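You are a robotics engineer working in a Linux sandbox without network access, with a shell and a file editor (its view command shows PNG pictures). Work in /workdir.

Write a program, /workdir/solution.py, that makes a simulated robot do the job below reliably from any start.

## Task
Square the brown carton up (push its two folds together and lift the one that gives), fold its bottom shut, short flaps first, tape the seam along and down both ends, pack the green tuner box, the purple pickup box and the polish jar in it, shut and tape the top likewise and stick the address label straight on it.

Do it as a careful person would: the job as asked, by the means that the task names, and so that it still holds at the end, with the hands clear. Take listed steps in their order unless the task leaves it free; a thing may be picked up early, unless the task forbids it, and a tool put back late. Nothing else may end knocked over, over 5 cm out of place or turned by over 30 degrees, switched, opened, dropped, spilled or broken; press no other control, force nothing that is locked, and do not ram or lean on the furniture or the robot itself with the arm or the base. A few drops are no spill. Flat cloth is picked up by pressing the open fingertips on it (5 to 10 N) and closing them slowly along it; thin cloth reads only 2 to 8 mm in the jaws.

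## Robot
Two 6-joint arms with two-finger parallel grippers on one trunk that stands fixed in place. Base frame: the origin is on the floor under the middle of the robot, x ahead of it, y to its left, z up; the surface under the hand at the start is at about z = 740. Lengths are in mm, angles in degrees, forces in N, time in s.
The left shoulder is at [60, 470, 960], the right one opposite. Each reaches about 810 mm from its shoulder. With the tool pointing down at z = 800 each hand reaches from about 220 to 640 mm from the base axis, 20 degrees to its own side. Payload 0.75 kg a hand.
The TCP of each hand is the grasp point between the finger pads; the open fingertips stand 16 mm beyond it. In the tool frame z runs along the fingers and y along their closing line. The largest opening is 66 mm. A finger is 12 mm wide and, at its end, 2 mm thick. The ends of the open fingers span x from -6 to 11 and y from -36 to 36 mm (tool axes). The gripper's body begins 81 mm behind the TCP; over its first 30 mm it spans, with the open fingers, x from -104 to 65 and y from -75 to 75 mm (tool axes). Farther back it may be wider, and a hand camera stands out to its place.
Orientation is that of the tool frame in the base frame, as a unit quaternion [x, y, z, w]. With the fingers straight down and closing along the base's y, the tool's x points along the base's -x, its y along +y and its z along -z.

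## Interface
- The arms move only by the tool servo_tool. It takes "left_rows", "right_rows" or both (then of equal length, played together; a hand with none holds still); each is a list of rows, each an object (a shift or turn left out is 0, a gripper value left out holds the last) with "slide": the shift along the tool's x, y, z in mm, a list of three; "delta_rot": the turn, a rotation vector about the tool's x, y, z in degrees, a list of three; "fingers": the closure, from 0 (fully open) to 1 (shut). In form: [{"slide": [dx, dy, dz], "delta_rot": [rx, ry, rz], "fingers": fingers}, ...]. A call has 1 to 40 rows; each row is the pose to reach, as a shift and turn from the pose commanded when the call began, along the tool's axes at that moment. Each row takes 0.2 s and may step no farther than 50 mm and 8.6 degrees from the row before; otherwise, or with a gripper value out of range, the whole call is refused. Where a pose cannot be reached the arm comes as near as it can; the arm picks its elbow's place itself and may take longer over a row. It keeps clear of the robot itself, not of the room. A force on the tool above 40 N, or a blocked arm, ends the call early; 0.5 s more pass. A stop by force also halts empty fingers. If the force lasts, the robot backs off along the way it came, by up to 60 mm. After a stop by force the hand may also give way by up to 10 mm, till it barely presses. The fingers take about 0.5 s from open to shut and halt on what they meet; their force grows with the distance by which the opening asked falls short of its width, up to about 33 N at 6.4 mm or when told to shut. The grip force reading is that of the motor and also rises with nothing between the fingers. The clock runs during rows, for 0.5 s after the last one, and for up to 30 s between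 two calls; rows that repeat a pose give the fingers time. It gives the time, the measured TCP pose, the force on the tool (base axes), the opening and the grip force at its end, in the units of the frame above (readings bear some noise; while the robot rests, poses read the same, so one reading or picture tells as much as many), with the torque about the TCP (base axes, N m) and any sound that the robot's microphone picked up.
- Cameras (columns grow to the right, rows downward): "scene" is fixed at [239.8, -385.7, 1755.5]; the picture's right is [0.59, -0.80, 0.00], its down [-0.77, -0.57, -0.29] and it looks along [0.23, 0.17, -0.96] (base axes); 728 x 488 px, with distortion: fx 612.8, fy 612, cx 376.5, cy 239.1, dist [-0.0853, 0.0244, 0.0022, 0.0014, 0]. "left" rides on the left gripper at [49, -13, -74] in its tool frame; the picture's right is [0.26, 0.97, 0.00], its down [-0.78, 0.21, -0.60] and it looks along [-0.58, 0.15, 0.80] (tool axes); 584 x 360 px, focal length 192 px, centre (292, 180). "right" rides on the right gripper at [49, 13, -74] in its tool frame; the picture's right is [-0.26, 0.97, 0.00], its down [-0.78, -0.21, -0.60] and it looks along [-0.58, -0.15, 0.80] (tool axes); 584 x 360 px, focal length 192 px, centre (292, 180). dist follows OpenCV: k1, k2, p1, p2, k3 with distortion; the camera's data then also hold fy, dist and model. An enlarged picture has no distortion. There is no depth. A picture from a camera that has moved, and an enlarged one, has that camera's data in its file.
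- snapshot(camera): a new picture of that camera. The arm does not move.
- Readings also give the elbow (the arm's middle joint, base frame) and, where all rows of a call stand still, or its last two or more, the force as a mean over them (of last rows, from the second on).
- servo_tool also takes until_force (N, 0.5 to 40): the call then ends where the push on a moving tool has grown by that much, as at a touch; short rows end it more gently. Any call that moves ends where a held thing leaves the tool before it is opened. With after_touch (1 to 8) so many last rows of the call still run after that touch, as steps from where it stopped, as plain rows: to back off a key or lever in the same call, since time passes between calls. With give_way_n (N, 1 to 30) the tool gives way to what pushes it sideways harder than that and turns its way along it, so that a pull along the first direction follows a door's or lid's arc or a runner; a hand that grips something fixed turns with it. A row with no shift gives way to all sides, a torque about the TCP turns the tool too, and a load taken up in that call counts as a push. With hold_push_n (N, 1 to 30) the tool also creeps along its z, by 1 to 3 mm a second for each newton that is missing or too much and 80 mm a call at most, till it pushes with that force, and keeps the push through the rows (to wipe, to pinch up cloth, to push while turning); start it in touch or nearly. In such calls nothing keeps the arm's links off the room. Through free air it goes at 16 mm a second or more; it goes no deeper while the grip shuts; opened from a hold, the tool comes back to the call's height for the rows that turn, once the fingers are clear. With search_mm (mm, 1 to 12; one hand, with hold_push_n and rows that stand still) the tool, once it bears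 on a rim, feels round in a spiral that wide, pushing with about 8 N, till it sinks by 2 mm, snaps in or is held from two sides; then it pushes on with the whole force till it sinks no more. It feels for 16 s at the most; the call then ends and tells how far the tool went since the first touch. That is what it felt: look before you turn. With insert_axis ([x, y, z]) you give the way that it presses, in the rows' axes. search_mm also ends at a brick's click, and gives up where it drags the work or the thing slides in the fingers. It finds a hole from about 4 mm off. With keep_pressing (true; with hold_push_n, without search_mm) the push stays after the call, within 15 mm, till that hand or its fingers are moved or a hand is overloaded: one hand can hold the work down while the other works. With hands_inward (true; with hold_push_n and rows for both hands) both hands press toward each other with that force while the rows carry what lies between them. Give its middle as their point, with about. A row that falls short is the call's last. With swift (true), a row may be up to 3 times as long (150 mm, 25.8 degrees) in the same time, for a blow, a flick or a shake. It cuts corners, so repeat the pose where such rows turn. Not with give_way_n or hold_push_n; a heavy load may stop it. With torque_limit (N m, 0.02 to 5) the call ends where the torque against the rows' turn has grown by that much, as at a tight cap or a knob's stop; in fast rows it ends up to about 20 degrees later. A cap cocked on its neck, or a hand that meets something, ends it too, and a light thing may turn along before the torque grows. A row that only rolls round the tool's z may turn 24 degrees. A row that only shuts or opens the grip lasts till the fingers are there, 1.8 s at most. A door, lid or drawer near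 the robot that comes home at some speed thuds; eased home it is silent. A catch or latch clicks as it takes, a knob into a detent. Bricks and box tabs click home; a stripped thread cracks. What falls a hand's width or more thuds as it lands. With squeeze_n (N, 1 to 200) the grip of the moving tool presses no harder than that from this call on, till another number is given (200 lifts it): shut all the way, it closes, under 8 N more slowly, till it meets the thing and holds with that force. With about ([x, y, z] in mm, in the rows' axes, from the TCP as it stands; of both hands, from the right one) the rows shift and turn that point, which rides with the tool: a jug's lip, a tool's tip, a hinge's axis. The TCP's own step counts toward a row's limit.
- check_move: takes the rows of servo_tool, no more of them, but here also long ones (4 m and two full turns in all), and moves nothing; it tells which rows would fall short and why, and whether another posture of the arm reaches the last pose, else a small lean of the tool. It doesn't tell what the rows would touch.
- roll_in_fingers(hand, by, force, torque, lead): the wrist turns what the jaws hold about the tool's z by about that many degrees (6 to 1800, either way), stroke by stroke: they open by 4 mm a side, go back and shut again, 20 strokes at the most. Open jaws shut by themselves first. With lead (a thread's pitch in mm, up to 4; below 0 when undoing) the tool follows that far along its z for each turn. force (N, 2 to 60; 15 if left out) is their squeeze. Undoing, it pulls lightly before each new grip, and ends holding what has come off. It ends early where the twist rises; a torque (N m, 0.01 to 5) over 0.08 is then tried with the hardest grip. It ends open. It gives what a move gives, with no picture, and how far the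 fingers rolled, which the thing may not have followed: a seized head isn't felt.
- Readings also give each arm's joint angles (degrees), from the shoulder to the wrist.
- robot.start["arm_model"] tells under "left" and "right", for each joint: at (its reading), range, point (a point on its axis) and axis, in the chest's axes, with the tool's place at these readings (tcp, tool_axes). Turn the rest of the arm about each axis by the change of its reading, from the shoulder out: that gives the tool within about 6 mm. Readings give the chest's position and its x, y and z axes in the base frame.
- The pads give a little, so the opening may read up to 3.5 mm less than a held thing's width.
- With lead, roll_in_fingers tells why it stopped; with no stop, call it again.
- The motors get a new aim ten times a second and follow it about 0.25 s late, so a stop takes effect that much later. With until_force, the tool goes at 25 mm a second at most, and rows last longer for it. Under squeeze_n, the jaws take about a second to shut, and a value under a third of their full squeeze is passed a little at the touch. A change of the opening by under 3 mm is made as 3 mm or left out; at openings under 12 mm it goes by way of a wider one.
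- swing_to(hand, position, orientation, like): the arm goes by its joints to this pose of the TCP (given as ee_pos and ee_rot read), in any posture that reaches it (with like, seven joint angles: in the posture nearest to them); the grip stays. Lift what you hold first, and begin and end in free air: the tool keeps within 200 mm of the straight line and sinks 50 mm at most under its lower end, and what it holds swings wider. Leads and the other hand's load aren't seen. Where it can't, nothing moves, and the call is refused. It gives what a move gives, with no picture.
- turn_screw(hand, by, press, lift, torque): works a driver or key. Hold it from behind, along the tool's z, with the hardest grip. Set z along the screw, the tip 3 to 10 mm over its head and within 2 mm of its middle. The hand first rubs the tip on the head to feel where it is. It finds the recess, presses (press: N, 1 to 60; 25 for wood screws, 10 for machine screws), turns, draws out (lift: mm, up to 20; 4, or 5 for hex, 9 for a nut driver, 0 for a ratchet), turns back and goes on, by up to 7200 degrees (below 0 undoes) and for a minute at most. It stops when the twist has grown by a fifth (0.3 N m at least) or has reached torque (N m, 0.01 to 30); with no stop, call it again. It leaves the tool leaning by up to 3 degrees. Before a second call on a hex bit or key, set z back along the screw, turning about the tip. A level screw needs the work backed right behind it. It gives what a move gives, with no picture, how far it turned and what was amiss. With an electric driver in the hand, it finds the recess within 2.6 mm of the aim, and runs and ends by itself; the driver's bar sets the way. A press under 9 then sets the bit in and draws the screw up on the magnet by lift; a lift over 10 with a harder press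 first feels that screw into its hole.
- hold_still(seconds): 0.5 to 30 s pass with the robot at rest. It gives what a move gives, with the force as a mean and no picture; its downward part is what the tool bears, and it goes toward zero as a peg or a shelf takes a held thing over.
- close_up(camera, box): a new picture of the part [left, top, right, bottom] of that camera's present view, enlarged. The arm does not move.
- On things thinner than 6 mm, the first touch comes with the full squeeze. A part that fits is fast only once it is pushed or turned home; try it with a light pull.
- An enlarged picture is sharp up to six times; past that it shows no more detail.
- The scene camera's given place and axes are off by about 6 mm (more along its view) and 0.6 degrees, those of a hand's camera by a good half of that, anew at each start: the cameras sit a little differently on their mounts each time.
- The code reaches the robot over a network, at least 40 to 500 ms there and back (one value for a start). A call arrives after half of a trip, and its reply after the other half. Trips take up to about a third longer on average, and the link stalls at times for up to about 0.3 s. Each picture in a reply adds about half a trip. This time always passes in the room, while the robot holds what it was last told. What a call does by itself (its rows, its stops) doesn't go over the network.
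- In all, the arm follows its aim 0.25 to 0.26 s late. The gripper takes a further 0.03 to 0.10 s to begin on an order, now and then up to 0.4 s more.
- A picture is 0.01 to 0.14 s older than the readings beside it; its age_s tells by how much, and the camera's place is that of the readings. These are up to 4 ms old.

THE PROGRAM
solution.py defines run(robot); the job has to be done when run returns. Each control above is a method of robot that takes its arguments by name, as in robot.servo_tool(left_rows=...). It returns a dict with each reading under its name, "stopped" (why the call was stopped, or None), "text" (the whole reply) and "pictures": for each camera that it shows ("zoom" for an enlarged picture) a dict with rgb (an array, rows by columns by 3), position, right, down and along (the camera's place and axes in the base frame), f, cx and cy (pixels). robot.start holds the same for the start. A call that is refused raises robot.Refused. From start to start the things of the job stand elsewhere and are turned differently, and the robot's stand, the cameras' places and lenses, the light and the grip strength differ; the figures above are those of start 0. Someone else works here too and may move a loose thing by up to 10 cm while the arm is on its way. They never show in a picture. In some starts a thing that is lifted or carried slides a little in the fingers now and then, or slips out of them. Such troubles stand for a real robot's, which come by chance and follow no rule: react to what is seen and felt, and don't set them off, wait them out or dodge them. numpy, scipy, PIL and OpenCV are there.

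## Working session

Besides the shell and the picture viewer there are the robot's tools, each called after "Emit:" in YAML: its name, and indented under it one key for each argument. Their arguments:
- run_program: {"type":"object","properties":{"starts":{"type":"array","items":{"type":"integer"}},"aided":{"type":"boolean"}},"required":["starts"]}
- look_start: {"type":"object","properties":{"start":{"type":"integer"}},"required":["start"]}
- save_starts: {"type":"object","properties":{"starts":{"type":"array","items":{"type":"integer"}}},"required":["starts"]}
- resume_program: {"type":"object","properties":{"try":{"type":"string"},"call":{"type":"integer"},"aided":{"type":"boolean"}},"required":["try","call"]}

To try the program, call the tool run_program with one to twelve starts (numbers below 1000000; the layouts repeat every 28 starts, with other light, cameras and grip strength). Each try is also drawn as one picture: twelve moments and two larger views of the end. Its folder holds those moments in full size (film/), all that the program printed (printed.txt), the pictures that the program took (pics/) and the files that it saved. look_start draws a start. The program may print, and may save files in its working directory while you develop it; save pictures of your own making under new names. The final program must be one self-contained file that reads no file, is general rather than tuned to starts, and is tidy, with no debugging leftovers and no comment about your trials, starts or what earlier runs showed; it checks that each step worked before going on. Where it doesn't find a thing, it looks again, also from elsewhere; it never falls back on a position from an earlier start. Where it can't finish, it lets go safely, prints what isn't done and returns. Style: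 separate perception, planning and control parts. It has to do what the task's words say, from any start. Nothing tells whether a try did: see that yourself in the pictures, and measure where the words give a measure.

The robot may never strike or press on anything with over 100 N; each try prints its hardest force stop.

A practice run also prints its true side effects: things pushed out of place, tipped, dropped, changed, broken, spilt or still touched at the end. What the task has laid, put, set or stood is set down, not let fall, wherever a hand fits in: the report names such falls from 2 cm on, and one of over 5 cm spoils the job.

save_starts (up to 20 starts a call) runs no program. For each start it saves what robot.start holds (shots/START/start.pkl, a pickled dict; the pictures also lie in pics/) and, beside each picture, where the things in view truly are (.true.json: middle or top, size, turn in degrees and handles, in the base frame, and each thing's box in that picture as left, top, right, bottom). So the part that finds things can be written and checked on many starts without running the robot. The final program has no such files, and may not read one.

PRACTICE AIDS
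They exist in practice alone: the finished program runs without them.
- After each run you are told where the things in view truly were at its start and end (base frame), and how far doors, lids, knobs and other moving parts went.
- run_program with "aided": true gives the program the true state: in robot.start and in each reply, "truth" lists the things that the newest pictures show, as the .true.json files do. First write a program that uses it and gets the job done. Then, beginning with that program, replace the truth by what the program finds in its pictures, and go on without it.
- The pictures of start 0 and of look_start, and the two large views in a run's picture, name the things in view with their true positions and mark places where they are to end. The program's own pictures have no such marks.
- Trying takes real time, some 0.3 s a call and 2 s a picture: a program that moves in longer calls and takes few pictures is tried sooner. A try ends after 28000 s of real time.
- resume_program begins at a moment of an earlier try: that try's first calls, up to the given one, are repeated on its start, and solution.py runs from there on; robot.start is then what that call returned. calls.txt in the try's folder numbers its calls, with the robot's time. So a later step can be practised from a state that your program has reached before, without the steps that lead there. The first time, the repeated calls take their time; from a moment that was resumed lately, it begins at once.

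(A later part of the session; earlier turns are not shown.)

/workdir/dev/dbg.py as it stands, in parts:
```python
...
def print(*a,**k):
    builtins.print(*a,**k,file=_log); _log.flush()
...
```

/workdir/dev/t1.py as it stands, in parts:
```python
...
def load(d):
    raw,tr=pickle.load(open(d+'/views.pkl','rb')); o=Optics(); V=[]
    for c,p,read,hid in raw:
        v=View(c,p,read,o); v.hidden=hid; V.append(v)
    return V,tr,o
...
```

```bash
cd /workdir; sed -n 330,600p dev/job.py; cat dev/dbg.py
```

```text
        """Pinches a short flap, bends it in, and pushes it on so far that it stays bent."""
        rig, grasp = self.rig, self.pinch_short(side, spot)
        if spot:
            self.slide_standing(spot, grasp); truth('slid')
        H = self.carton.hinge(side)
        rig.play({'right': [flap_pose(H, grasp, a, a) for a in np.linspace(6, 48, 8)]}, loose=True)
        rig.play({'right': [flap_pose(H, grasp, *row) for row in fold_stages(48, SHORT_FOLD)]}, {'right': [1, 0.77, 0.66, 0.545]}, loose=True)
        show('short','right'); truth()
        rig.move('right', *(shifted(flap_pose(H, grasp, 90, 0, 30, 58), z * Z) for z in (0, 115)), mm=20)
        self.carton.values[4 + SIDES.index(side)] = 50

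    def fold_long(self):
        """Shuts the long flaps over the short ones; the left hand stays on the seam."""
        rig, blocks = self.rig, self.blocks('carton')
        for _ in range(TRIES):
            grasp = best(BACK_GRASPS, lambda g: back_flap_cost(self.carton, g, blocks), 'fold the back flap', 12)
            pin = plan_pin(self.carton, blocks)
            for hand, path, fingers in (('right', pin_path(self.carton, pin), 1), ('left', back_flap_path(self.carton, grasp), 0.3)):
                self.travel(hand, shifted(path[0], 25 * Z), fingers, path)
            if self.see_carton():
                break
        carton = self.carton
        U, H, path, way = carton.seam, carton.hinge('back'), back_flap_path(carton, grasp), plan_front_push(carton, grasp, blocks)
        print('plan',grasp,pin,way)
        rig.move('right', *pin_path(carton, pin), mm=12)
        rig.move('left', *path[:2], mm=15)
        rig.grip('left', 0.73)
        rig.move('left', path[2], mm=8, push=-3 * Z)
        rig.grip('left', 1); show('low'); truth()
        rig.play({'left': [flap_pose(H, grasp, a, a, height=-12) for a in np.linspace(0, HALF_SHUT, 9)[1:]]}, loose=True); show('42','left'); truth()
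        rig.move('right', *pin_path(carton, pin)[1::-1], mm=20)
        carton.values[4:] = 85, 0, 85, HALF_SHUT
        self.travel('right', shifted(front_push(carton, way, -22), 45 * Z), then=[front_push(carton, way, a) for a in (-22, 90)])
        rig.move('right', front_push(carton, way, -22), mm=15)
        angles = np.arange(-16, 91, 5.3)
        forces = [np.interp(a, (0, 30, 80, 90), (0, 3, 5, 9)) * carton.hinge('front')[:3, :3] @ rot(X, -a) @ Y for a in angles]
        rig.play({'right': [front_push(carton, way, a) for a in angles]}, push={'right': forces}); show('front','right'); truth()
        rig.grip('left', 0.8, loose=True)
        rig.move('left', flap_pose(H, grasp, HALF_SHUT, HALF_SHUT, 12, 62), mm=10, push=0 * Z, loose=True); truth('slid up')
        rows = fold_stages(HALF_SHUT, 78)[1:] + [(80, 0, 48, 56), (82, 0, 66, 54), (84, 0, 66, 54)]
        rig.play({'left': [flap_pose(H, grasp, *row) for row in rows]}, {'left': [1 - row[2] / 66 for row in rows]}, loose=True); show('back','left'); truth()
        rig.move('left', reaching(U, (15, 0, SURFACE + 5), HOLDING), mm=10)
        rig.move('left', reaching(U, (15, 0, SURFACE - 2), HOLDING), mm=2, push=-13 * Z); show('hold','left')
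        rig.move('right', shifted(rig.goal('right'), 70 * Z), push=0 * Z, mm=20)
        carton.values[4:] = 90

    def close_flaps(self):
        spot = plan_work(self.carton.z, self.blocks('carton'), self.carton.values[:2])
        shift, turn = gap(self.carton.base, place(*spot))
        self.fold_short('right', spot if shift > 15 or turn > 5 or self.carton.values[3] < 85 else None)
        self.fold_short('left')
        self.fold_long()

    def take_gun(self):
        rig, gun = self.rig, self.things['tape gun']
        grasp = pose(29 * Z) @ GUN_GRASP
        for _ in range(TRIES):
            before = gun.frame
            self.travel('right', above(before @ grasp, 130), 0.2, [before @ grasp])
            if not locate([self.sight.view('right')], gun, gun.values[:2], 30):
                self.look_for('right', gun, gun.values[:2], 160)
            if gap(before, gun.frame)[0] > 20 or gap(before, gun.frame)[1] > 10:
                continue
            T = gun.frame @ grasp
            rig.move('right', above(T, 50), mm=20)
            rig.move('right', T, mm=12)
            rig.grip('right', 1)
            arm = rig.arm['right']
            arm.load, arm.point = [(3, apply(inv(GUN_GRASP), (-15, -8, 0)), 3 * Z)], apply(inv(GUN_GRASP), ROLLER)
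            self.held['right'] = apply(inv(GUN_GRASP), GUN)
            rig.move('right', shifted(T, 110 * Z), mm=15); show('gun','right'); print('   gun err',err(gun))
            if self.holds('right', 22):
                return
            self.put('right', T)
        raise Trouble('the tape gun could not be taken up')

    def return_gun(self):
        T = self.things['tape gun'].frame @ pose(29 * Z) @ GUN_GRASP
        self.travel('right', shifted(T, 90 * Z), then=[T], without=['tape gun'])
        self.put('right', T, 0.2)
        self.rig.move('right', above(T))

    def roll(self, U, rows, step=6.0):
        """Takes the roller from the first of some rows through the others."""
        rows = np.array(rows, float)
        counts = np.ceil(np.max(np.abs(np.diff(rows, axis=0)) / (step, step, 4, 3, 3), axis=1)).astype(int)
        rows = np.vstack([np.linspace(a, b, n + 1)[1:] for a, b, n in zip(rows, rows[1:], counts)])
        reply = self.rig.play({'right': gun_path(U, rows)}, push={'right': [U[:3, :3] @ vec(r[3], 0, r[4]) for r in rows]}, loose=True)
        show_gun(U)
        return reply

    def tape(self):
        """Tapes the seam, which the left hand holds shut, from the right end wall to the left one."""
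        rig = self.rig
        self.watch('right')
        self.see_carton()
        U, slope = self.carton.seam, best(SLOPES, lambda s: tape_cost(self.carton, s), 'reach the seam', 12)
        point, way = plan_steadying(self.carton, slope, self.blocks('carton'))
        print('plan',slope,point,way)
        self.take_gun()
        path = gun_path(U, TAPE_UP + TAPE_ALONG)
        self.travel('right', gun_pose(U, -175, -45, -25), then=path, without=['tape gun'])
        rig.move('right', path[0])
        rig.trim('right')
        self.roll(U, TAPE_UP[:4]); self.roll(U, TAPE_UP[3:])
        rig.move('left', shifted(rig.goal('left'), 20 * Z + 25 * U[:3, 0]), push=0 * Z, mm=15)
        rig.move('left', reaching(U, np.add(point, (20, -10, 25)), way), reaching(U, np.add(point, (0, 0, 6)), way), fingers=1)
        rig.move('left', reaching(U, np.add(point, (0, 0, -2)), way), mm=2, push=-12 * Z); show('steady','left')
        self.roll(U, TAPE_UP[-1:] + TAPE_ALONG, 9); truth()
        draw, cut = tape_off(slope)
        self.roll(U, TAPE_ALONG[-1:] + draw, 5); zoom(apply(U,(130,0,0)),130)
        for rows in zip(draw[-1:] + cut, cut):
            if 'snap' in self.roll(U, rows)['text']:
                break
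        truth()
        rig.move('right', shifted(rig.goal('right'), 25 * U[:3, 0] + 15 * Z), push=0 * Z, mm=10)
        rig.move('right', shifted(rig.goal('right'), 110 * Z + 50 * U[:3, 1]), mm=20)
        rig.arm['right'].bias[:] = 0
        rig.move('left', shifted(rig.goal('left'), 50 * Z), push=0 * Z); zoom(apply(U,(130,0,0)),130)
        self.return_gun()

    def wipe_tail(self):
        """The right hand holds the carton down while the left one smooths the tape's tail on to the end wall."""
        rig, blocks = self.rig, self.blocks('carton')
        for _ in range(TRIES):
            U, down = self.carton.seam, best(WIPES, lambda d: wipe_cost(self.carton, d, blocks), 'reach the tail', 12)
            way = best([(azimuth, 80, roll) for azimuth in (-20, 0, 20) for roll in (0, 180)],
                       lambda w: strain('right', [reaching(U, (-45, 0, z), w) for z in (90, 0)]), 'hold the carton')
            self.travel('right', reaching(U, (-45, 0, 90), way), 0)
            self.travel('left', shifted(wipe_path(U, down)[0], 40 * Z), 0.7, wipe_path(U, down))
            if self.see_carton(1.0):
                break
        U = self.carton.seam
        path = wipe_path(U, down); rig.robot.snapshot(camera='left')
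        rig.move('right', reaching(U, (-45, 0, SURFACE + 6), way), mm=15)
        rig.move('right', reaching(U, (-45, 0, SURFACE - 2), way), mm=2, push=-13 * Z)
        rig.move('left', *path[:2], mm=12)
        rig.move('left', path[2], mm=5, push=-3 * U[:3, 0])
        rig.move('left', *path[3:5], mm=6); show('wiped'); truth()
        rig.move('left', path[5], shifted(path[5], 30 * U[:3, 0] + 40 * Z), push=0 * Z, mm=15); rig.robot.snapshot(camera='left')
        rig.move('right', reaching(U, (-45, 0, 90), way), push=0 * Z, mm=20)

    def turn_over(self):
        """Takes the carton between both hands, rolls it over and sets it down on its bottom."""
        rig = self.rig
        for _ in range(TRIES):
            spot, rows, grasps = plan_turning(self.carton, self.blocks('carton'))
            print('plan',spot,grasps)
            for hand in HANDS:
                path = carrying_path(rows, hand, *grasps[hand])
                self.travel(hand, path[0], 0, path[1:])
            if self.see_carton(1.0):
                break
        start = self.carton.frame @ pose(R=rot(X, 180)) @ BALANCE
        rows = [(blend(start, rows[0][0], min(1, i / 20)) @ inv(rows[0][0]) @ M, a, b) for i, (M, a, b) in enumerate(rows)]
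        paths = {h: carrying_path(rows, h, *grasps[h])[1:-1] for h in HANDS}
        inward = {h: [-SIDE[h] * M[:3, 0] for M, _, _ in rows] for h in HANDS}
        rig.both(*(shifted(paths[h][0], -16 * inward[h][0]) for h in HANDS), mm=15)
        rig.both(*(paths[h][0] for h in HANDS), mm=4)
        rig.play({h: paths[h][:1] * 4 for h in HANDS}, push={h: 11 * inward[h][0] for h in HANDS}); show('held'); truth()
        for a, b in ((1, 25), (25, 57), (57, 81)):
            rig.play({h: paths[h][a:b] for h in HANDS}, push={h: 11 * np.array(inward[h][a:b]) for h in HANDS}, loose=True); show('turning'); truth()
        rig.both(*(shifted(paths[h][-1], -3 * Z) for h in HANDS), loose=True)
        rig.both(*(shifted(paths[h][-1], -12 * inward[h][-1]) for h in HANDS), mm=3, push=dict.fromkeys(HANDS, 0 * Z), loose=True)
        rig.both(*(shifted(paths[h][-1], -20 * inward[h][-1] + 45 * Z) for h in HANDS), mm=15)
        self.things['carton'] = standing(spot, Carton.TOP_UP)
        self.watch(*HANDS)
        self.see_carton()

    def pack(self):
        """Takes the things from the platform and sets them in the carton."""
        rig, inside = self.rig, []
        for name in PACKING:
            thing = self.things[name]
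            self.watch('left')
            grasp, cost, turn = self.pick('right', thing, packings('right', self.carton, name, wall_blocks(self.carton) + inside))
            print('plan pack',name[:5],I(grasp[:3,3]),I(100*grasp[:3,2]),'%.1f'%cost)
            thing.values = None
            for _ in range(TRIES):
                path = packing_path(packed_frame(self.carton, name, turn) @ grasp)
                self.travel('right', path[0], then=path)
                if self.see_carton():
                    break
            F = packed_frame(self.carton, name, turn)
            path = packing_path(F @ grasp)
            rig.trim('right')
            rig.move('right', *path[:-1], mm=15)
            self.put('right', path[-1]); show('put','right')
            rig.move('right', path[0], mm=20)
            inside.append(standing_block(F, ITEMS[name])); rig.robot.snapshot(camera='right'); print('   in', I(F[:3,3]), TRUTH.get(name,{}).get('centre'))

    def take_label(self):
        """Pinches the label where it stands out from the feeder and peels it off; gives the pinch and how to lay the label."""
        rig, feeder = self.rig, self.things['label feeder']
        for _ in range(TRIES):
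            middle = apply(feeder.frame, ON_FEEDER[:3, 3])
            if not locate([self.look_at('left', middle, 240)], feeder, feeder.values[:2], 30):
                self.look_for('left', feeder, feeder.values[:2], 160)
            pinch, slope, *laying = plan_label(feeder, self.carton, self.blocks('label feeder', 'carton'))
            print('plan label',pinch,slope,laying,err(feeder))
            path = peeling_path(feeder.frame @ ON_FEEDER, pinch, slope)
            self.travel('left', path[0], 0.55, path)
            rig.move('left', path[1], mm=15)
            rig.trim('left')
            rig.move('left', path[2], mm=6); zoom(middle,70); zoom(middle,70,'right')
            rig.grip('left', 1); show('pinched','left')
            rig.move('left', *path[3:5], mm=3, loose=True); show('peeled','left'); zoom(middle,70); zoom(middle,70,'right')
            rig.move('left', path[5], mm=10, loose=True); show('up','left'); print('   ',TRUTH.get('address label'))
            self.held['left'] = lattice((-55, 65), (0,), (16, 75))
            return pinch, *laying

    def dab(self, F, way, points):
        """The right hand's fingertips press on a label at points that are each given by x and the jaws' opening."""
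        steps = [(x, opening, z, force) for x, opening in points for z, force in ((9, 0), (9, 0), (4, 0), (0, 3), (-1, 8), (-1, 8), (-1, 8), (9, 0))]
        self.rig.play({'right': [reaching(F, (x, 0, z), way) for x, _, z, _ in steps]}, {'right': [1 - s[1] / 66 for s in steps]},
                      push={'right': [-s[3] * Z for s in steps]}, loose=True)

    def label(self):
        """Lays the label on the carton's top, across the seam's direction, and presses it on."""
        rig = self.rig
        self.watch('right')
        pinch, slope, shift = self.take_label()
        F = label_place(self.carton, shift)
        path = laying_path(F, pinch, slope)
        way = plan_dabbing(F, path[4])
        self.travel('left', path[0], then=path)
        self.travel('right', reaching(F, (50, 0, 110), way), 0)
        rig.move('left', path[1], mm=12)
        rig.trim('left'); rig.move('left', path[1]); zoom(F[:3,3],70); zoom(F[:3,3],70,'right'); print('   ',TRUTH.get('address label'))
        rig.move('left', *path[2:5], mm=2.5, loose=True); show('laid','left'); zoom(F[:3,3],70,'right')
        rig.move('right', reaching(F, (14, 0, 20), way), mm=15)
        self.dab(F, way, [(14, 58), (14, 30), (14, 0)])
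        rig.move('right', reaching(F, (8, 0, 4), way), reaching(F, (8, 0, -1), way), mm=3, push=-8 * Z)
        rig.move('left', shifted(path[4], 5 * Z), fingers=0.82, loose=True)
        rig.move('left', path[5], mm=3, loose=True); show('left off'); zoom(F[:3,3],70)
        rig.move('left', path[6], mm=15, loose=True)
        self.held['left'], rig.arm['left'].bias[:] = None, 0
        rig.move('right', reaching(F, (8, 0, 9), way), push=0 * Z)
        self.dab(F, way, [(0, 0), (0, 30), (0, 58), (-14, 58), (-14, 30), (-14, 0)])
        rig.move('right', reaching(F, (12, 0, 90), way), fingers=0, loose=True); zoom(F[:3,3],70); zoom(F[:3,3],70,'right'); print('   ',I(F[:3,3]),'%.0f'%heading(F[:,0]),TRUTH.get('address label'))
import pickle, time, sys, builtins, base64, traceback
np.set_printoptions(precision=1, suppress=True, linewidth=200)
_log=open('log.txt','w')
def print(*a,**k):
    builtins.print(*a,**k,file=_log); _log.flush()
def I(v): return ','.join('%d'%round(x) for x in v)
BY_START={}; RESUME=None; STAGES=[]; TRUTH={}; JOB=None; VERBOSE=False
_notes=open('notes.txt','w')
_states=open('states.pkl','wb')
class Proxy:
    def __init__(s,robot): s._r=robot; s.start=robot.start; s.n=0
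    def __getattr__(s,k):
        f=getattr(s._r,k)
        def g(*a,**kw):
            r=f(*a,**kw); s.n+=1
            t=r.get('truth',[]); t=t if isinstance(t,list) else t.get('things',[])
            for x in t: TRUTH[x['name'].replace('brown carton ','').replace(' flap','')]=dict(x,n=s.n)
            if r.get('stopped'): print('   !%d %s'%(s.n,r['stopped'][:110]))
            for l in r['text'].split('\n'):
                if l.startswith('heard'): (l.replace('rip','').strip(', ')!='heard:') and print('   ',s.n,l[:60])
                elif k in('servo_tool','swing_to') and l.strip() and not l.startswith(('left','right','t:','chest','stop')): _notes.write('%d %s\n'%(s.n,l)); _notes.flush()
            return r
        return g
def truth(tag='',fresh=True,cam='scene'):
    n0=JOB.rig.robot.n-6
    if fresh: JOB.rig.robot.snapshot(camera=cam)
    T={k:t for k,t in TRUTH.items() if t['n']>n0}; g=lambda n: '%d'%T[n]['now'] if n in T else '-'; o=[]
    if 'brown carton' in T: t=T['brown carton']; o.append('C %s y%s t%s'%(I(t['centre']),t.get('yaw'),t.get('tilt')))
    o.append('wall '+(g('right wall') if 'right wall' in T else g('left wall')))
    for e in ('bottom','top'):
        v=[g('%s %s'%(k,e)) for k in ('left','right','front','back')]
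        if any(x not in '-0' for x in v): o.append(e[0].upper()+'lrfb '+','.join(v))
    print('     ~',tag,'; '.join(o))
def show(tag='',*hands):
    rig=JOB.rig; r=rig.reply; s='[%s] #%d t=%.0f'%(tag,rig.robot.n,r['t'])
    for h in hands or HANDS:
        A=rig.arm[h]
        s+=' | %s %s lag %s F %s w %.0f'%(h[0].upper(),I(apply(A.at,(0,0,16))),I(A.lag),I(A.force),A.width)+(' q '+I(A.q) if margin(A.q)<15 or A.q[2]<45 else '')
    print(s)
def zoom(P,half,cam='scene'):
    v=JOB.sight.view(cam); u=v.project(np.asarray(P,float)); T=v.pose(); h=max(30,half*v.f[0]/max(30,(P-T[:3,3])@T[:3,2])); H,W=v.rgb.shape[:2]; h=min(h,H/2); w=h*W/H
    x,y=np.clip(u[0],w,W-w),np.clip(u[1],h,H-h); JOB.rig.robot.close_up(camera=cam,box=[int(x-w),int(y-h),int(x+w),int(y+h)])
TRUE={'tape gun':'red tape gun','flat carton':'brown carton'}
def err(t):
    x=TRUTH.get(TRUE.get(t.name,t.name))
    if x is None or t.values is None: return '?'
    p=np.array(x['centre'][:2],float); y=x['yaw']+(90 if t.name in('flat carton','label feeder') else 0)
    if t.name=='tape gun': p=p+(rz(y)@vec(36,8,0))[:2]
    return I([*(t.values[:2]-p),0 if 'jar' in t.name else wrapped(t.values[2]-y,180)])
_locate=locate
def locate(views,thing,middle,reach):
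    ok=_locate(views,thing,middle,reach)
    if not ok or VERBOSE: print('   locate #%d'%JOB.rig.robot.n,thing.name,ok,err(thing))
    return ok
def dump(name):
    j=JOB; d={k:v for k,v in j.__dict__.items() if k not in('rig','sight','things')}
    import io
    st=dict(name=name,n=j.rig.robot.n,arms={h:a.__dict__ for h,a in j.rig.arm.items()},optics=j.sight.optics.__dict__,things={k:(t.values,t.z) for k,t in j.things.items()},job=freeze(d),truth=TRUTH)
    pickle.dump(st,_states); _states.flush()
def freeze(x):
    if isinstance(x,dict): return {k:freeze(v) for k,v in x.items()}
    if isinstance(x,list): return [freeze(v) for v in x]
    if type(x).__name__ in('Block','Carton'): return ('obj',type(x).__name__,x.__dict__)
    return x
def thaw(x):
    if isinstance(x,dict): return {k:thaw(v) for k,v in x.items()}
    if isinstance(x,list): return [thaw(v) for v in x]
    if isinstance(x,tuple) and len(x)==3 and isinstance(x[0],str) and x[0]=='obj':
        o=object.__new__(globals()[x[1]]); o.__dict__.update(x[2]); return o
    return x
def restore(robot,st):
    global JOB
    JOB=j=Job(Proxy(robot))
    if st:
        for h in HANDS: j.rig.arm[h].__dict__.update(st['arms'][h])
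        j.sight.optics.__dict__.update(st['optics']); j.__dict__.update(thaw(st['job'])); TRUTH.update(st['truth']); j.rig.robot.n=st['n']
        for k,(v,z) in st['things'].items(): j.things[k].values,j.things[k].z=v,z
    return j
def run(robot):
    j=restore(robot,pickle.loads(base64.b64decode(RESUME)) if RESUME else None)
    for name in BY_START.get(tuple(robot.start['left_ee_pos']),STAGES):
        t=time.process_time()
        try: (globals()[name](j) if name.startswith('x_') else getattr(j,name)())
        except Exception as e:
            print('FAILED',name,'#%d'%j.rig.robot.n,repr(e),' < '.join('%s:%d'%(f.name,f.lineno) for f in traceback.extract_tb(e.__traceback__)[::-1][:5])); truth('end'); show('end')
            builtins.print('FAILED',name,repr(e))
            if type(robot).__name__=='Mock': raise
            return
        if name=='survey': print('  err',' '.join('%s %s'%(k[:5],err(t)) for k,t in j.things.items() if 'carton' not in k),'carton',true_carton(),'|',j.rig.arm['left'].offset,j.rig.arm['right'].offset)
        truth('%s done #%d t=%.0f cpu %.0f:'%(name,j.rig.robot.n+1,j.rig.reply['t'],time.process_time()-t)); dump(name)
_moves=open('moves.pkl','wb'); _drive=Rig.drive
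def _d(self,joints,*a,**k):
    r=_drive(self,joints,*a,**k)
    for h in joints:
        A=self.arm[h]
        if not r['stopped']: pickle.dump(dict(h=h,want=A.want,drag=A.drag,q=A.q,read=A.read,cmd=A.order(A.want,A.drag,A.push),push=A.push,F=A.force,w=A.width,n=self.robot.n,step=joints[h][-1]-joints[h][-2] if len(joints[h])>1 else 0*A.want),_moves); _moves.flush()
    return r
Rig.drive=_d

def true_carton():
    t=TRUTH.get('brown carton'); c=JOB.carton
    if t is None or t['n']<JOB.rig.robot.n-4: return '?'
    p=np.array(t['centre'],float); yaw=t['yaw']+90
    w=TRUTH.get('right wall') or TRUTH.get('left wall'); a=w['now']
    if c.z!=Carton.LYING: p=p+rz(yaw)@vec(88.5*np.sin(np.radians(a)),-85*np.cos(np.radians(a)),0)*(1 if c.z==Carton.BOTTOM_UP else -1)
    return I([*(c.values[:2]-p[:2]),wrapped(c.values[2]-yaw,180),c.values[3]-a])
_fit_carton=fit_carton; LAST=[]
def fit_carton(*a,**k):
    r=_fit_carton(*a,**k); LAST.append('%.2f'%r[1]); return r
_see=Job.see_carton
def see(self,*a,**k):
    LAST.clear()
    try: return _see(self,*a,**k)
    finally: print('   see #%d'%self.rig.robot.n,*LAST,I(self.carton.values),'err',true_carton())
Job.see_carton=see

TRIES=3
def show_gun(U):
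    rig=JOB.rig; A=rig.arm['right']; g=inv(U)@A.at@inv(GUN_GRASP)
    print('  gun #%d %s phi %.0f lag %s F %s w %.0f'%(rig.robot.n,I(apply(g,ROLLER)),np.degrees(np.arctan2(-g[0,0],-g[2,0])),I(A.lag@U[:3,:3]),I(A.force@U[:3,:3]),A.width))

def x_label(j):
    global SLOPES_L,label_place,plan_label
    SLOPES_L=(47,); c=j.carton; p=apply(c.base,(0,-20,0)); fake=standing((p[0],p[1],51),TABLE+7.5-SURFACE-47); _p=plan_label; _l=label_place
    label_place=lambda c,s:_l(fake,s); plan_label=lambda f,c,b:_p(f,fake,b); j.label()
def x_label2(j):
    global PINCHES
    PINCHES=((10,-35),); x_label(j)
```

```bash
cd /workdir; ls runs | tail -12; cat runs/056_start32/log.txt | cut -c1-200 | tail -40; cat mk.py; cat all.sh; cat dev/t9.py
```

```text
052_start110
052_start122
053_start32
053_start44
054_start44
055_start32
055_start44
056_start32
056_start4
056_start44
056_start47
056_start6
leaflet [ 696.8 -212.1   -1.5]
  err tape  -2,-9,0 label 14,-6,4 leafl -87,-12,88 green 13,-7,0 purpl 10,-6,-1 polis 12,-5,0 carton 5,-9,-1,0 | [ 2.3  0.3 -0.5 -2.9 -4.2  2.3] [-0.9 -0.2  0.2 -0.7 -0.2 -3.3]
     ~ survey done #30 t=67 cpu 3: C 445,-115,742 y-90.0 t0; wall 2
     ~ clear_table done #64 t=132 cpu 2: C 445,-115,742 y-90.0 t0; wall 2
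plan flat [ 415. -160.] 0
   see #69 1.00 450,-122,-1,3,0,1,0,1 err 5,-7,-1,1
   see #81 1.00 420,-157,-1,2,-1,2,0,1 err ?
plan (-90, 0) 25 0.7
   see #86 0.81 421,-158,-1,2,-1,1,1,2 err 5,-8,-1,0
   rise 1.2 shift 10.6
[lifted] #112 t=194 | R 391,-395,818 lag 0,9,2 F -2,-9,-8 w 66
     ~  C 424,-137,748 y-93.0 t3; wall 13
[90] #114 t=201 | R 397,-235,928 lag -2,2,-4 F -7,-7,6 w 66
     ~  C 422,-140,743 y-93.0 t1; wall 90
     ~ slid C 421,-160,742 y-94.0 t0; wall 89
[over] #121 t=212 | R 399,-135,881 lag -2,0,-8 F -10,-11,10 w 66
     ~  C 422,-159,742 y-93.0 t0; wall 135; Blrfb 0,0,1,0
   see #130 0.99 425,-168,-3,72,1,1,1,0 err 3,-7,-1,0
     ~ square_up done #131 t=224 cpu 7: C 422,-161,742 y-92.0 t0; wall 72; Blrfb 0,0,1,0
plan (360, -230, 40) (1, 50, 28, 0)
   see #135 0.95 425,-169,-3,72,-1,2,2,-2 err 3,-8,-1,0
[up] #139 t=248 | R 313,-112,997 lag 1,3,-25 F -9,-12,18 w 2 q 52,37,47,7,120,14
   see #145 0.85 386,-198,48,80,0,2,0,-1 err 1,-7,-1,0
     ~ stand_up done #146 t=258 cpu 1: C 317,-247,876 y-41.0 t90; wall 80; Blrfb 0,0,1,-1; Tlrfb -1,-,4,0
plan work (440, -160, 44) 0.4
   see #151 0.81 388,-198,48,80,-1,2,-1,-1 err 2,-8,-1,0
     ~ slid C 358,-229,877 y-34.0 t90; wall 78; Blrfb 0,0,1,-1; Tlrfb -,0,3,0
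[short] #158 t=283 | R 471,-198,917 lag 1,-1,-6 F 3,3,8 w 30
     ~  C 366,-220,876 y-40.0 t90; wall 87; Blrfb 0,99,1,-1; Tlrfb -,0,3,1
   see #165 0.81 424,-161,48,86,2,0,50,-2 err 3,-8,-2,0
   !170 stopped in row 16 (right hand): the force on the tool passed its limit at 40 N (the readings are from after th
[short] #170 t=300 | R 381,-128,944 lag 0,0,0 F -3,-4,3 w 32
     ~  C 364,-217,879 y-41.0 t90; wall 87; Blrfb 69,49,-1,-1; Tlrfb -1,-,0,4
   see #178 0.84 443,-178,49,86,50,-3,51,-1 err 4,-8,-1,0
FAILED close_flaps #178 Trouble('no way to fold the back flap') best:1020 < fold_long:1842 < close_flaps:1878 < run:2151
     ~ end C 377,-234,876 y-40.0 t90; wall 85; Blrfb 35,49,-1,-1; Tlrfb -1,0,2,1
[end] #179 t=311 | L 424,-46,1070 lag 3,-1,-5 F -7,12,-4 w 46 | R 462,-235,1065 lag 2,1,-1 F -2,1,3 w 0 q 16,30,49,35,111,-102
#!/usr/bin/env python3
"""mk.py stage,stage,... [extra files] [@try_start:stage] [-v] -> solution.py"""
import sys,glob,pickle,base64
files='base shape eye find geo plan job dbg'.split(); res=None; tail=''
for a in sys.argv[2:]:
    if a.startswith('@'): res=a[1:].split(':')
    elif '=' in a:
        n,st=a.split('='); tail+='BY_START[%r]=%r\n'%(tuple(pickle.load(open('/workdir/shots/%s/start.pkl'%n,'rb'))['left_ee_pos']),st.split(','))
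    elif a=='-v': tail+='VERBOSE=True\n'
    else: files.append(a)
src='\n\n'.join(open('/workdir/dev/'+a+'.py').read() for a in files)+'\nSTAGES=%r\n'%sys.argv[1].split(',')+tail
if res:
    t,s=res[0].split('_'); d='/workdir/runs/%03d_start%s'%(int(t),s); best=None
    with open(d+'/states.pkl','rb') as f:
        try:
            while True:
                st=pickle.load(f)
                if st['name']==res[1]: best=st
        except EOFError: pass
    print('resume',d,'state n',best['n'],'first call',open(d+'/calls.txt').readline().strip())
    src+='RESUME=%r\n'%base64.b64encode(pickle.dumps(best))
open('/workdir/solution.py','w').write(src)
compile(src,'solution.py','exec')
#!/bin/bash
./mk.py survey,clear_table,square_up,stand_up,close_flaps,tape,wipe_tail,turn_over,move_to_work,pack,close_flaps,tape,wipe_tail,label "$@"
import os,sys; os.chdir('/workdir/tmp')
exec(open('/workdir/solution.py').read())
from builtins import print
np.set_printoptions(precision=0,suppress=True)
LAY=pickle.load(open('layouts.pkl','rb'))
def blocks_of(L):
    T=things_of_the_job(); out=[]
    for k in ('tape gun','label feeder','leaflet'): T[k].values=np.array(LAY[L][k],float); out+=T[k].blocks
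    return out
def tr(f,*a):
    try: return f(*a)
    except Trouble as e: return 'NO '+str(e)
exec(sys.argv[1])
```

```bash
cd /workdir; cat dev/find.py | sed -n 95,167p; cat runs/056_start47/log.txt | cut -c1-200 | tail -22
```

```text
    for model in models:
        fit([model], (20, 14, 9, 6, 4, 3))
    model = max(models, key=lambda m: m.seen)
    leaflet.values = model.values if model.seen > 40 else None


def brown_area(views, carton):
    """How much of a carton's outline, in mm², the views show to be brown, less what they show not to be."""
    total = 0.0
    for view in views:
        scale = np.linalg.norm(view.pose()[:3, 3] - carton.frame[:3, 3]) / view.f[0]
        total += scale ** 2 * (2 * view.score('brown') - 1)[(view.cover(carton.solids) > 0) & (view.hidden == 0)].sum()
    return total


def search_carton(views, guess, reach, turn):
    """The guess, shifted and turned so that it lies on brown in all the views."""
    shifts = lattice(*[np.arange(-reach, reach + 1, 12.0)] * 2, (0,))
    found = []
    for angle in np.arange(-turn, turn + 1, 7.0):
        carton = Carton(guess.values + np.eye(8)[2] * angle, guess.z)
        points = np.vstack([[0.8 * p + 0.2 * s.mean(0) for p in s[[0, 3, 5, 6]]] for s in carton.solids])
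        match = 0
        for view in views:
            px = view.project(points + shifts[:, None])
            match = match + np.where(sample(view.hidden, px, 1) > 0, 0.7, sample(view.score('brown'), px)).mean(1)
        for i in np.argsort(-match)[:3]:
            found.append(Carton(carton.values + np.append(shifts[i], np.zeros(5)), guess.z))
    return max(found, key=lambda c: brown_area(views, c))


def fit_carton(views, guess, flaps=3.0):
    """The carton that best matches the views, near a guess whose flaps' angles are known that well; and how well it does."""
    lying = guess.z == Carton.LYING
    model = Model(guess.parts, guess.values, [25, 25, 10, 15 if lying else 4 if guess.z == Carton.BOTTOM_UP else 1, *np.broadcast_to(flaps, 4)], views)
    fit([model], (20, 14, 9, 6, 4, 3, 3))
    return Carton(model.values, guess.z), model.agreement if model.seen > 40 else 0.0


class Sight:
    """Takes pictures, and learns from the first ones how far the cameras and the joints' readings are off."""

    def __init__(self, rig):
        self.rig, self.optics = rig, Optics()

    def view(self, camera):
        rig, solids = self.rig, []
        picture = rig.robot.snapshot(camera=camera)['pictures'][camera]
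        view = View(camera, picture, rig.arm[camera].read if camera in HANDS else None, self.optics)
        for hand, arm in rig.arm.items():
            solids += [column(hand).corners]
            if hand == camera:
                solids += [apply(arm.at, np.vstack([finger_points(arm.width, k), lattice((-26, 28), [k * (arm.width / 2 + w) for w in (0, 40)], (-36, -64))]))
                           for k in (-1, 1)]
            else:
                solids += [b.corners for b in arm_blocks(hand, arm.q)]
        view.hide_robot(solids)
        if camera in HANDS:
            view.hidden[300:] = 1
        return view

    def calibrate(self, things, views, open_views, reaches):
        """Fits the things' places, the cameras' errors and the joints' offsets together."""
        fingers = Model(fingertip_parts, (), (), [v.from_tool() for v in open_views])
        fit([fingers], (12, 12, 8, 8, 6, 4), self.optics)
        models = [Model(t.parts, t.values, (200, 200, 40), views) for t in things]
        fit([fingers] + models, reaches, self.optics)
        for thing, model in zip(things, models):
            thing.values = model.values
        for hand, arm in self.rig.arm.items():
            arm.want = arm.want - arm.offset + self.optics.error[hand][:6]
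            arm.offset = self.optics.error[hand][:6].copy()
        return models[0].agreement
   see #165 0.83 410,-161,46,88,0,0,50,-1 err -1,2,0,0
[short] #170 t=367 | R 370,-133,915 lag -2,1,-4 F 3,0,7 w 30
     ~  C 351,-226,876 y-43.0 t90; wall 87; Blrfb 101,51,-1,-1
   see #177 0.73 417,-165,46,89,50,-2,53,0 err 0,3,-1,2
plan (88, 45, 180) (-87, 30, -10, 55, 0) (-60, 60, 180)
[low] #182 t=392 | L 422,-48,935 lag -2,0,-11 F -3,5,12 w 2 | R 456,-240,936 lag -2,0,-20 F 3,-1,26 w 0
     ~  C 355,-229,876 y-44.0 t90; wall 87; Blrfb 75,81,0,0
[42] #184 t=395 | L 416,-50,935 lag 5,4,-10 F -9,15,8 w 3
     ~  C 352,-233,876 y-46.0 t90; wall 90; Blrfb 86,85,5,36; Tlrfb 0,0,0,-1
[front] #190 t=415 | R 432,-235,923 lag 1,10,7 F 0,-10,17 w 0
     ~  C 429,-225,876 y-29.0 t90; wall 90; Blrfb 87,85,1,38; Tlrfb 0,0,0,8
     ~ slid up C 435,-223,875 y-14.0 t78; wall 89; Blrfb 84,86,1,30; Tlrfb 0,-,-7,1
[back] #195 t=424 | L 376,-97,959 lag -16,-12,-17 F -6,23,13 w 66
     ~  C 435,-233,872 y-7.0 t88; wall 87; Blrfb 82,88,0,36; Tlrfb 0,-,17,1
   !197 stopped in row 3 (left hand): the force on the tool passed its limit at 40 N (the readings are from after the 
   !198 stopped in row 22 (left hand): the force on the tool passed its limit at 40 N (the readings are from after the
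[hold] #198 t=431 | L 412,-121,968 lag 0,0,0 F -1,3,3 w 66
     ~ close_flaps done #200 t=433 cpu 5: C 474,-273,897 y-5.0 t97; wall 87; Blrfb 77,88,1,21; Tlrfb -1,-,4,0
   see #205 0.00 0.61 475,-186,79,89,90,90,90,90 err 0,0,0,1
FAILED tape #205 Trouble('no way to reach the seam') best:1020 < tape:1923 < run:2151
     ~ end C 455,-273,876 y-11.0 t90; wall 87; Blrfb 76,88,1,18; Tlrfb -1,-,4,1
[end] #206 t=443 | L 410,-122,966 lag 2,0,2 F 2,-3,0 w 66 | R 381,-439,1172 lag 0,-1,0 F 1,0,5 w 0
```

```bash
cd /workdir; ls runs/056_start47 runs/056_start47/pics | tail -42; cat runs/056_start44/log.txt | cut -c1-200 | tail -18
```

```text
176_right.json
176_right.png
177_scene.json
177_scene.png
182_scene.json
182_scene.png
185_scene.json
185_scene.png
189_left.json
189_left.png
190_right.json
190_right.png
191_scene.json
191_scene.png
197_scene.json
197_scene.png
201_left.json
201_left.png
202_right.json
202_right.png
203_scene.json
203_scene.png
209_scene.json
209_scene.png
211_scene.json
211_scene.png
217_scene.json
217_scene.png
220_scene.json
220_scene.png
222_scene.json
222_scene.png
226_scene.json
226_scene.png
229_left.json
229_left.png
230_right.json
230_right.png
231_scene.json
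231_scene.png
232_scene.json
232_scene.png
plan (360, -230, 40) (1, 50, 28, 0)
   see #160 0.96 412,-139,2,72,2,0,2,0 err 3,4,0,0
[up] #164 t=297 | R 315,-110,1013 lag 0,2,-41 F -10,-13,23 w 3 q 52,37,45,7,121,15
   see #170 0.97 402,-184,45,80,-1,2,1,0 err 2,2,0,1
     ~ stand_up done #171 t=307 cpu 1: C 328,-237,876 y-45.0 t90; wall 79; Blrfb 0,0,1,-1
plan work (440, -160, 44) 0.4
   see #176 0.96 403,-185,46,80,-2,2,0,-1 err 2,2,1,0
     ~ slid C 357,-238,878 y-35.0 t90; wall 77; Blrfb 0,0,1,-1
[short] #183 t=333 | R 473,-198,923 lag -1,-1,-12 F 4,3,13 w 30
     ~  C 319,-198,877 y-35.0 t90; wall 78; Blrfb 0,17,1,-1; Tlrfb -,0,0,1
   see #190 0.20 0.73 382,-136,54,79,1,1,50,0 err 1,2,-1,1
   see #194 0.69 0.69 383,-138,55,78,0,1,50,0 err 2,0,0,0
[short] #199 t=352 | R 351,-98,923 lag -1,-5,-12 F 7,8,19 w 30
     ~  C 352,-237,877 y-38.0 t90; wall 78; Blrfb 17,17,-1,-1; Tlrfb 0,-,-1,2
   see #206 0.44 0.61 418,-179,53,81,50,0,50,-2 err 1,1,0,3
FAILED close_flaps #206 Trouble('no way to fold the back flap') best:1020 < fold_long:1842 < close_flaps:1878 < run:2151
     ~ end C 351,-239,876 y-37.0 t90; wall 78; Blrfb 17,17,-1,-1
[end] #207 t=362 | L 380,-32,1066 lag 1,0,-1 F 2,-2,5 w 46 | R 441,-203,1065 lag 1,-1,-6 F -16,-5,-7 w 0 q 21,31,49,35,112,76
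```

```bash
cd /workdir; python3 - <<'E'
from PIL import Image
fs=['197_scene','203_scene','209_scene','211_scene']
ims=[Image.open('runs/056_start47/pics/%s.png'%f).crop((130,0,530,300)).resize((640,480),Image.LANCZOS) for f in fs]
m=Image.new('RGB',(1280,960))
for i,im in enumerate(ims): m.paste(im,((i%2)*640,(i//2)*480))
m.save('tmp/m.jpg',quality=85)
E
```

```text
(no output)
```

View /workdir/tmp/m.jpg

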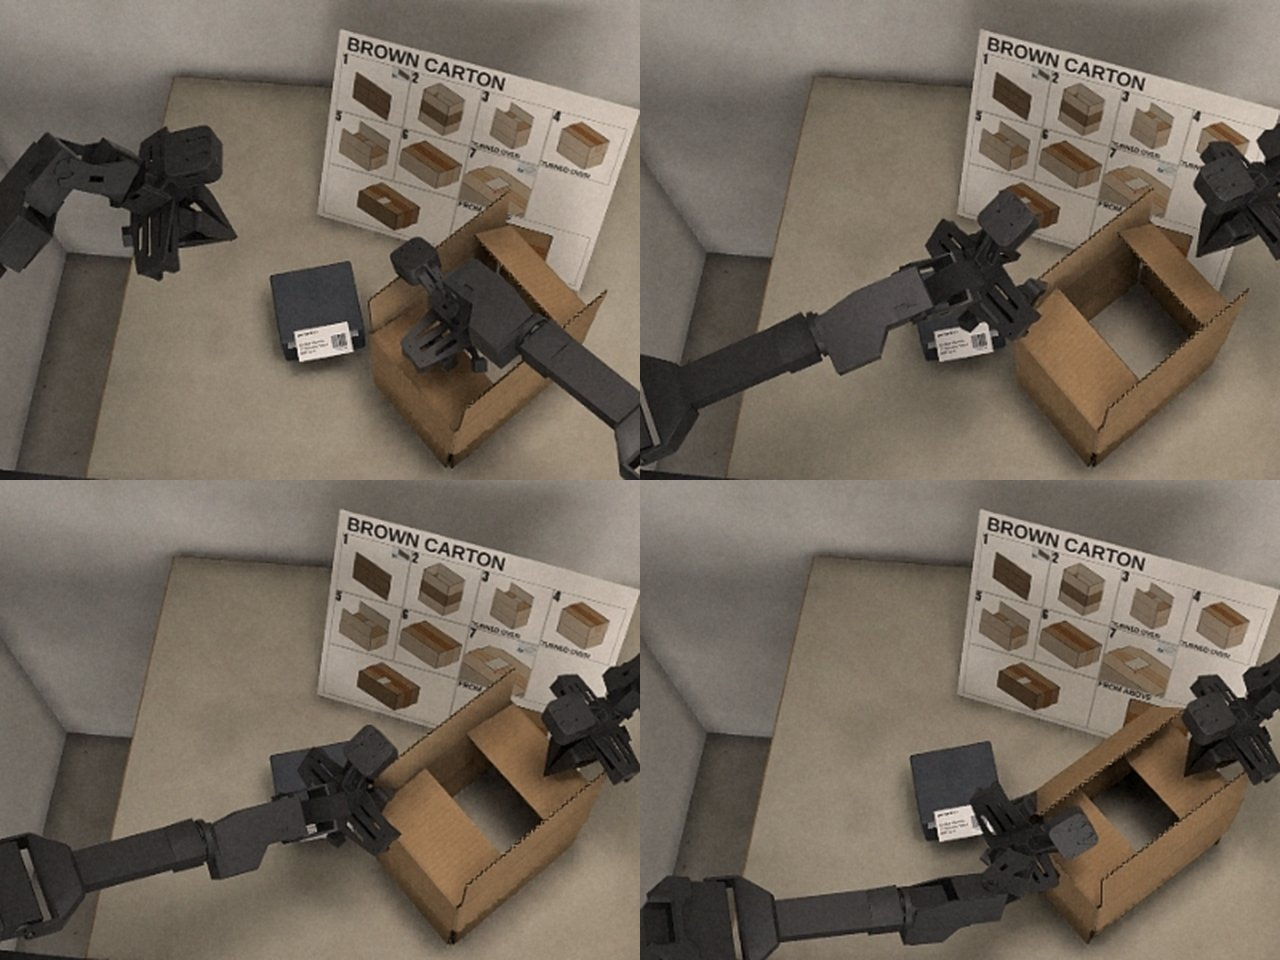

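```bash
cd /workdir; grep -h -o "wall 1[0-9][0-9]" runs/*/log.txt runs/*/printed.txt 2>/dev/null | sort | uniq -c | tail -20; python3 - <<'E'
import json,glob
f=sorted(glob.glob('shots/4/pics/*scene*.true.json')+glob.glob('shots/4/*.true.json'))
print(f)
d=json.load(open(f[0]))
d=d if isinstance(d,list) else d.get('things',d)
for t in d:
    if 'wall' in t['name'] or 'flap' in t['name']: print(str(t)[:260])
E
grep -h "wall" runs/056_start47/printed.txt | head -8 | cut -c1-300; ls runs/056_start47
```

```text
      1 wall 114
      1 wall 116
      2 wall 131
      1 wall 132
      1 wall 134
      4 wall 135
['shots/4/pics/000_scene.true.json']
{'name': 'brown carton left bottom flap', 'centre': [355.0, -80.0, 749.0], 'handles': [[320.0, -107.0, 750.0]], 'moves': 'turns', 'axis': [0.0, -1.0, 0.03], 'pivot': [398.0, -80.0, 749.0], 'now': 0.0, 'shut_open': [90.0, 0.0], 'box': [266, 274, 341, 314]}
{'name': 'brown carton front bottom flap', 'centre': [351.0, -115.0, 742.0], 'handles': [[316.0, -76.0, 742.0]], 'moves': 'turns', 'axis': [0.0, 1.0, 0.0], 'pivot': [394.0, -115.0, 742.0], 'now': 0.0, 'shut_open': [90.0, 0.0], 'box': [264, 285, 335, 335]}
{'name': 'brown carton back bottom flap', 'centre': [351.0, -285.0, 752.0], 'handles': [[316.0, -324.0, 752.0]], 'moves': 'turns', 'axis': [0.0, -1.0, 0.0], 'pivot': [394.0, -285.0, 752.0], 'now': 0.0, 'shut_open': [90.0, 0.0], 'box': [300, 303, 412, 376]}
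{'name': 'brown carton left wall', 'centre': [445.0, -80.0, 749.0], 'moves': 'turns', 'axis': [-1.0, 0.0, 0.0], 'pivot': [445.0, -165.0, 750.0], 'now': 2.0, 'shut_open': [90.0, 0.0], 'box': [302, 264, 383, 302]}
{'name': 'brown carton back wall', 'centre': [445.0, -285.0, 752.0], 'moves': 'turns', 'axis': [-1.0, 0.0, 0.0], 'pivot': [445.0, -405.0, 750.0], 'now': 178.0, 'shut_open': [90.0, 0.0], 'box': [339, 289, 463, 361]}
{'name': 'brown carton right bottom flap', 'centre': [355.0, -320.0, 745.0], 'handles': [[320.0, -293.0, 744.0]], 'moves': 'turns', 'axis': [0.0, 1.0, -0.03], 'pivot': [398.0, -320.0, 745.0], 'now': -0.0, 'shut_open': [90.0, 0.0], 'box': [320, 335, 414, 378]}
{'name': 'brown carton right wall', 'centre': [445.0, -320.0, 745.0], 'moves': 'turns', 'axis': [-1.0, 0.0, 0.0], 'pivot': [445.0, -235.0, 743.0], 'now': 2.0, 'shut_open': [90.0, 0.0], 'box': [414, 344, 461, 362]}
{'name': 'brown carton left top flap', 'centre': [535.0, -80.0, 749.0], 'handles': [[570.0, -80.0, 749.0]], 'moves': 'turns', 'axis': [0.0, 1.0, -0.03], 'pivot': [492.0, -80.0, 749.0], 'now': 0.0, 'shut_open': [90.0, 0.0], 'box': [342, 256, 417, 289]}
{'name': 'brown carton front top flap', 'centre': [539.0, -115.0, 742.0], 'handles': [[574.0, -115.0, 742.0]], 'moves': 'turns', 'axis': [0.0, -1.0, 0.0], 'pivot': [496.0, -115.0, 742.0], 'now': 0.0, 'shut_open': [90.0, 0.0]}
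calls.txt
film
film.png
log.txt
moves.pkl
notes.txt
pics
printed.txt
solution.py
states.pkl
```

```bash
cd /workdir; for f in runs/*/log.txt; do grep -A4 -E "wall 1[0-9][0-9]" $f | grep -o "wall [0-9]*" | tr '\n' ' ' | sed "s|^|$f |;s|$|\n|"; done; grep -B1 -h -E "wall 1[0-9][0-9]" runs/*/log.txt | grep over | cut -c1-120
```

```text
runs/030_start4/log.txt wall 116 wall 135 wall 90 wall 76 
runs/031_start4/log.txt wall 114 wall 132 wall 131 wall 131 wall 92 wall 83 
runs/055_start44/log.txt wall 134 wall 77 
runs/056_start32/log.txt wall 135 wall 72 
runs/056_start44/log.txt wall 135 wall 72 
runs/056_start47/log.txt wall 135 wall 76 
[over] #438 t=647 | R 411,-135,889 lag 0,0,0 F 7,5,1 w 66
[over] #121 t=212 | R 399,-135,881 lag -2,0,-8 F -10,-11,10 w 66
[over] #146 t=260 | R 384,-112,880 lag -1,0,-8 F -9,-10,7 w 66
[over] #119 t=258 | R 358,-206,881 lag -3,0,-8 F -10,-10,16 w 66
```

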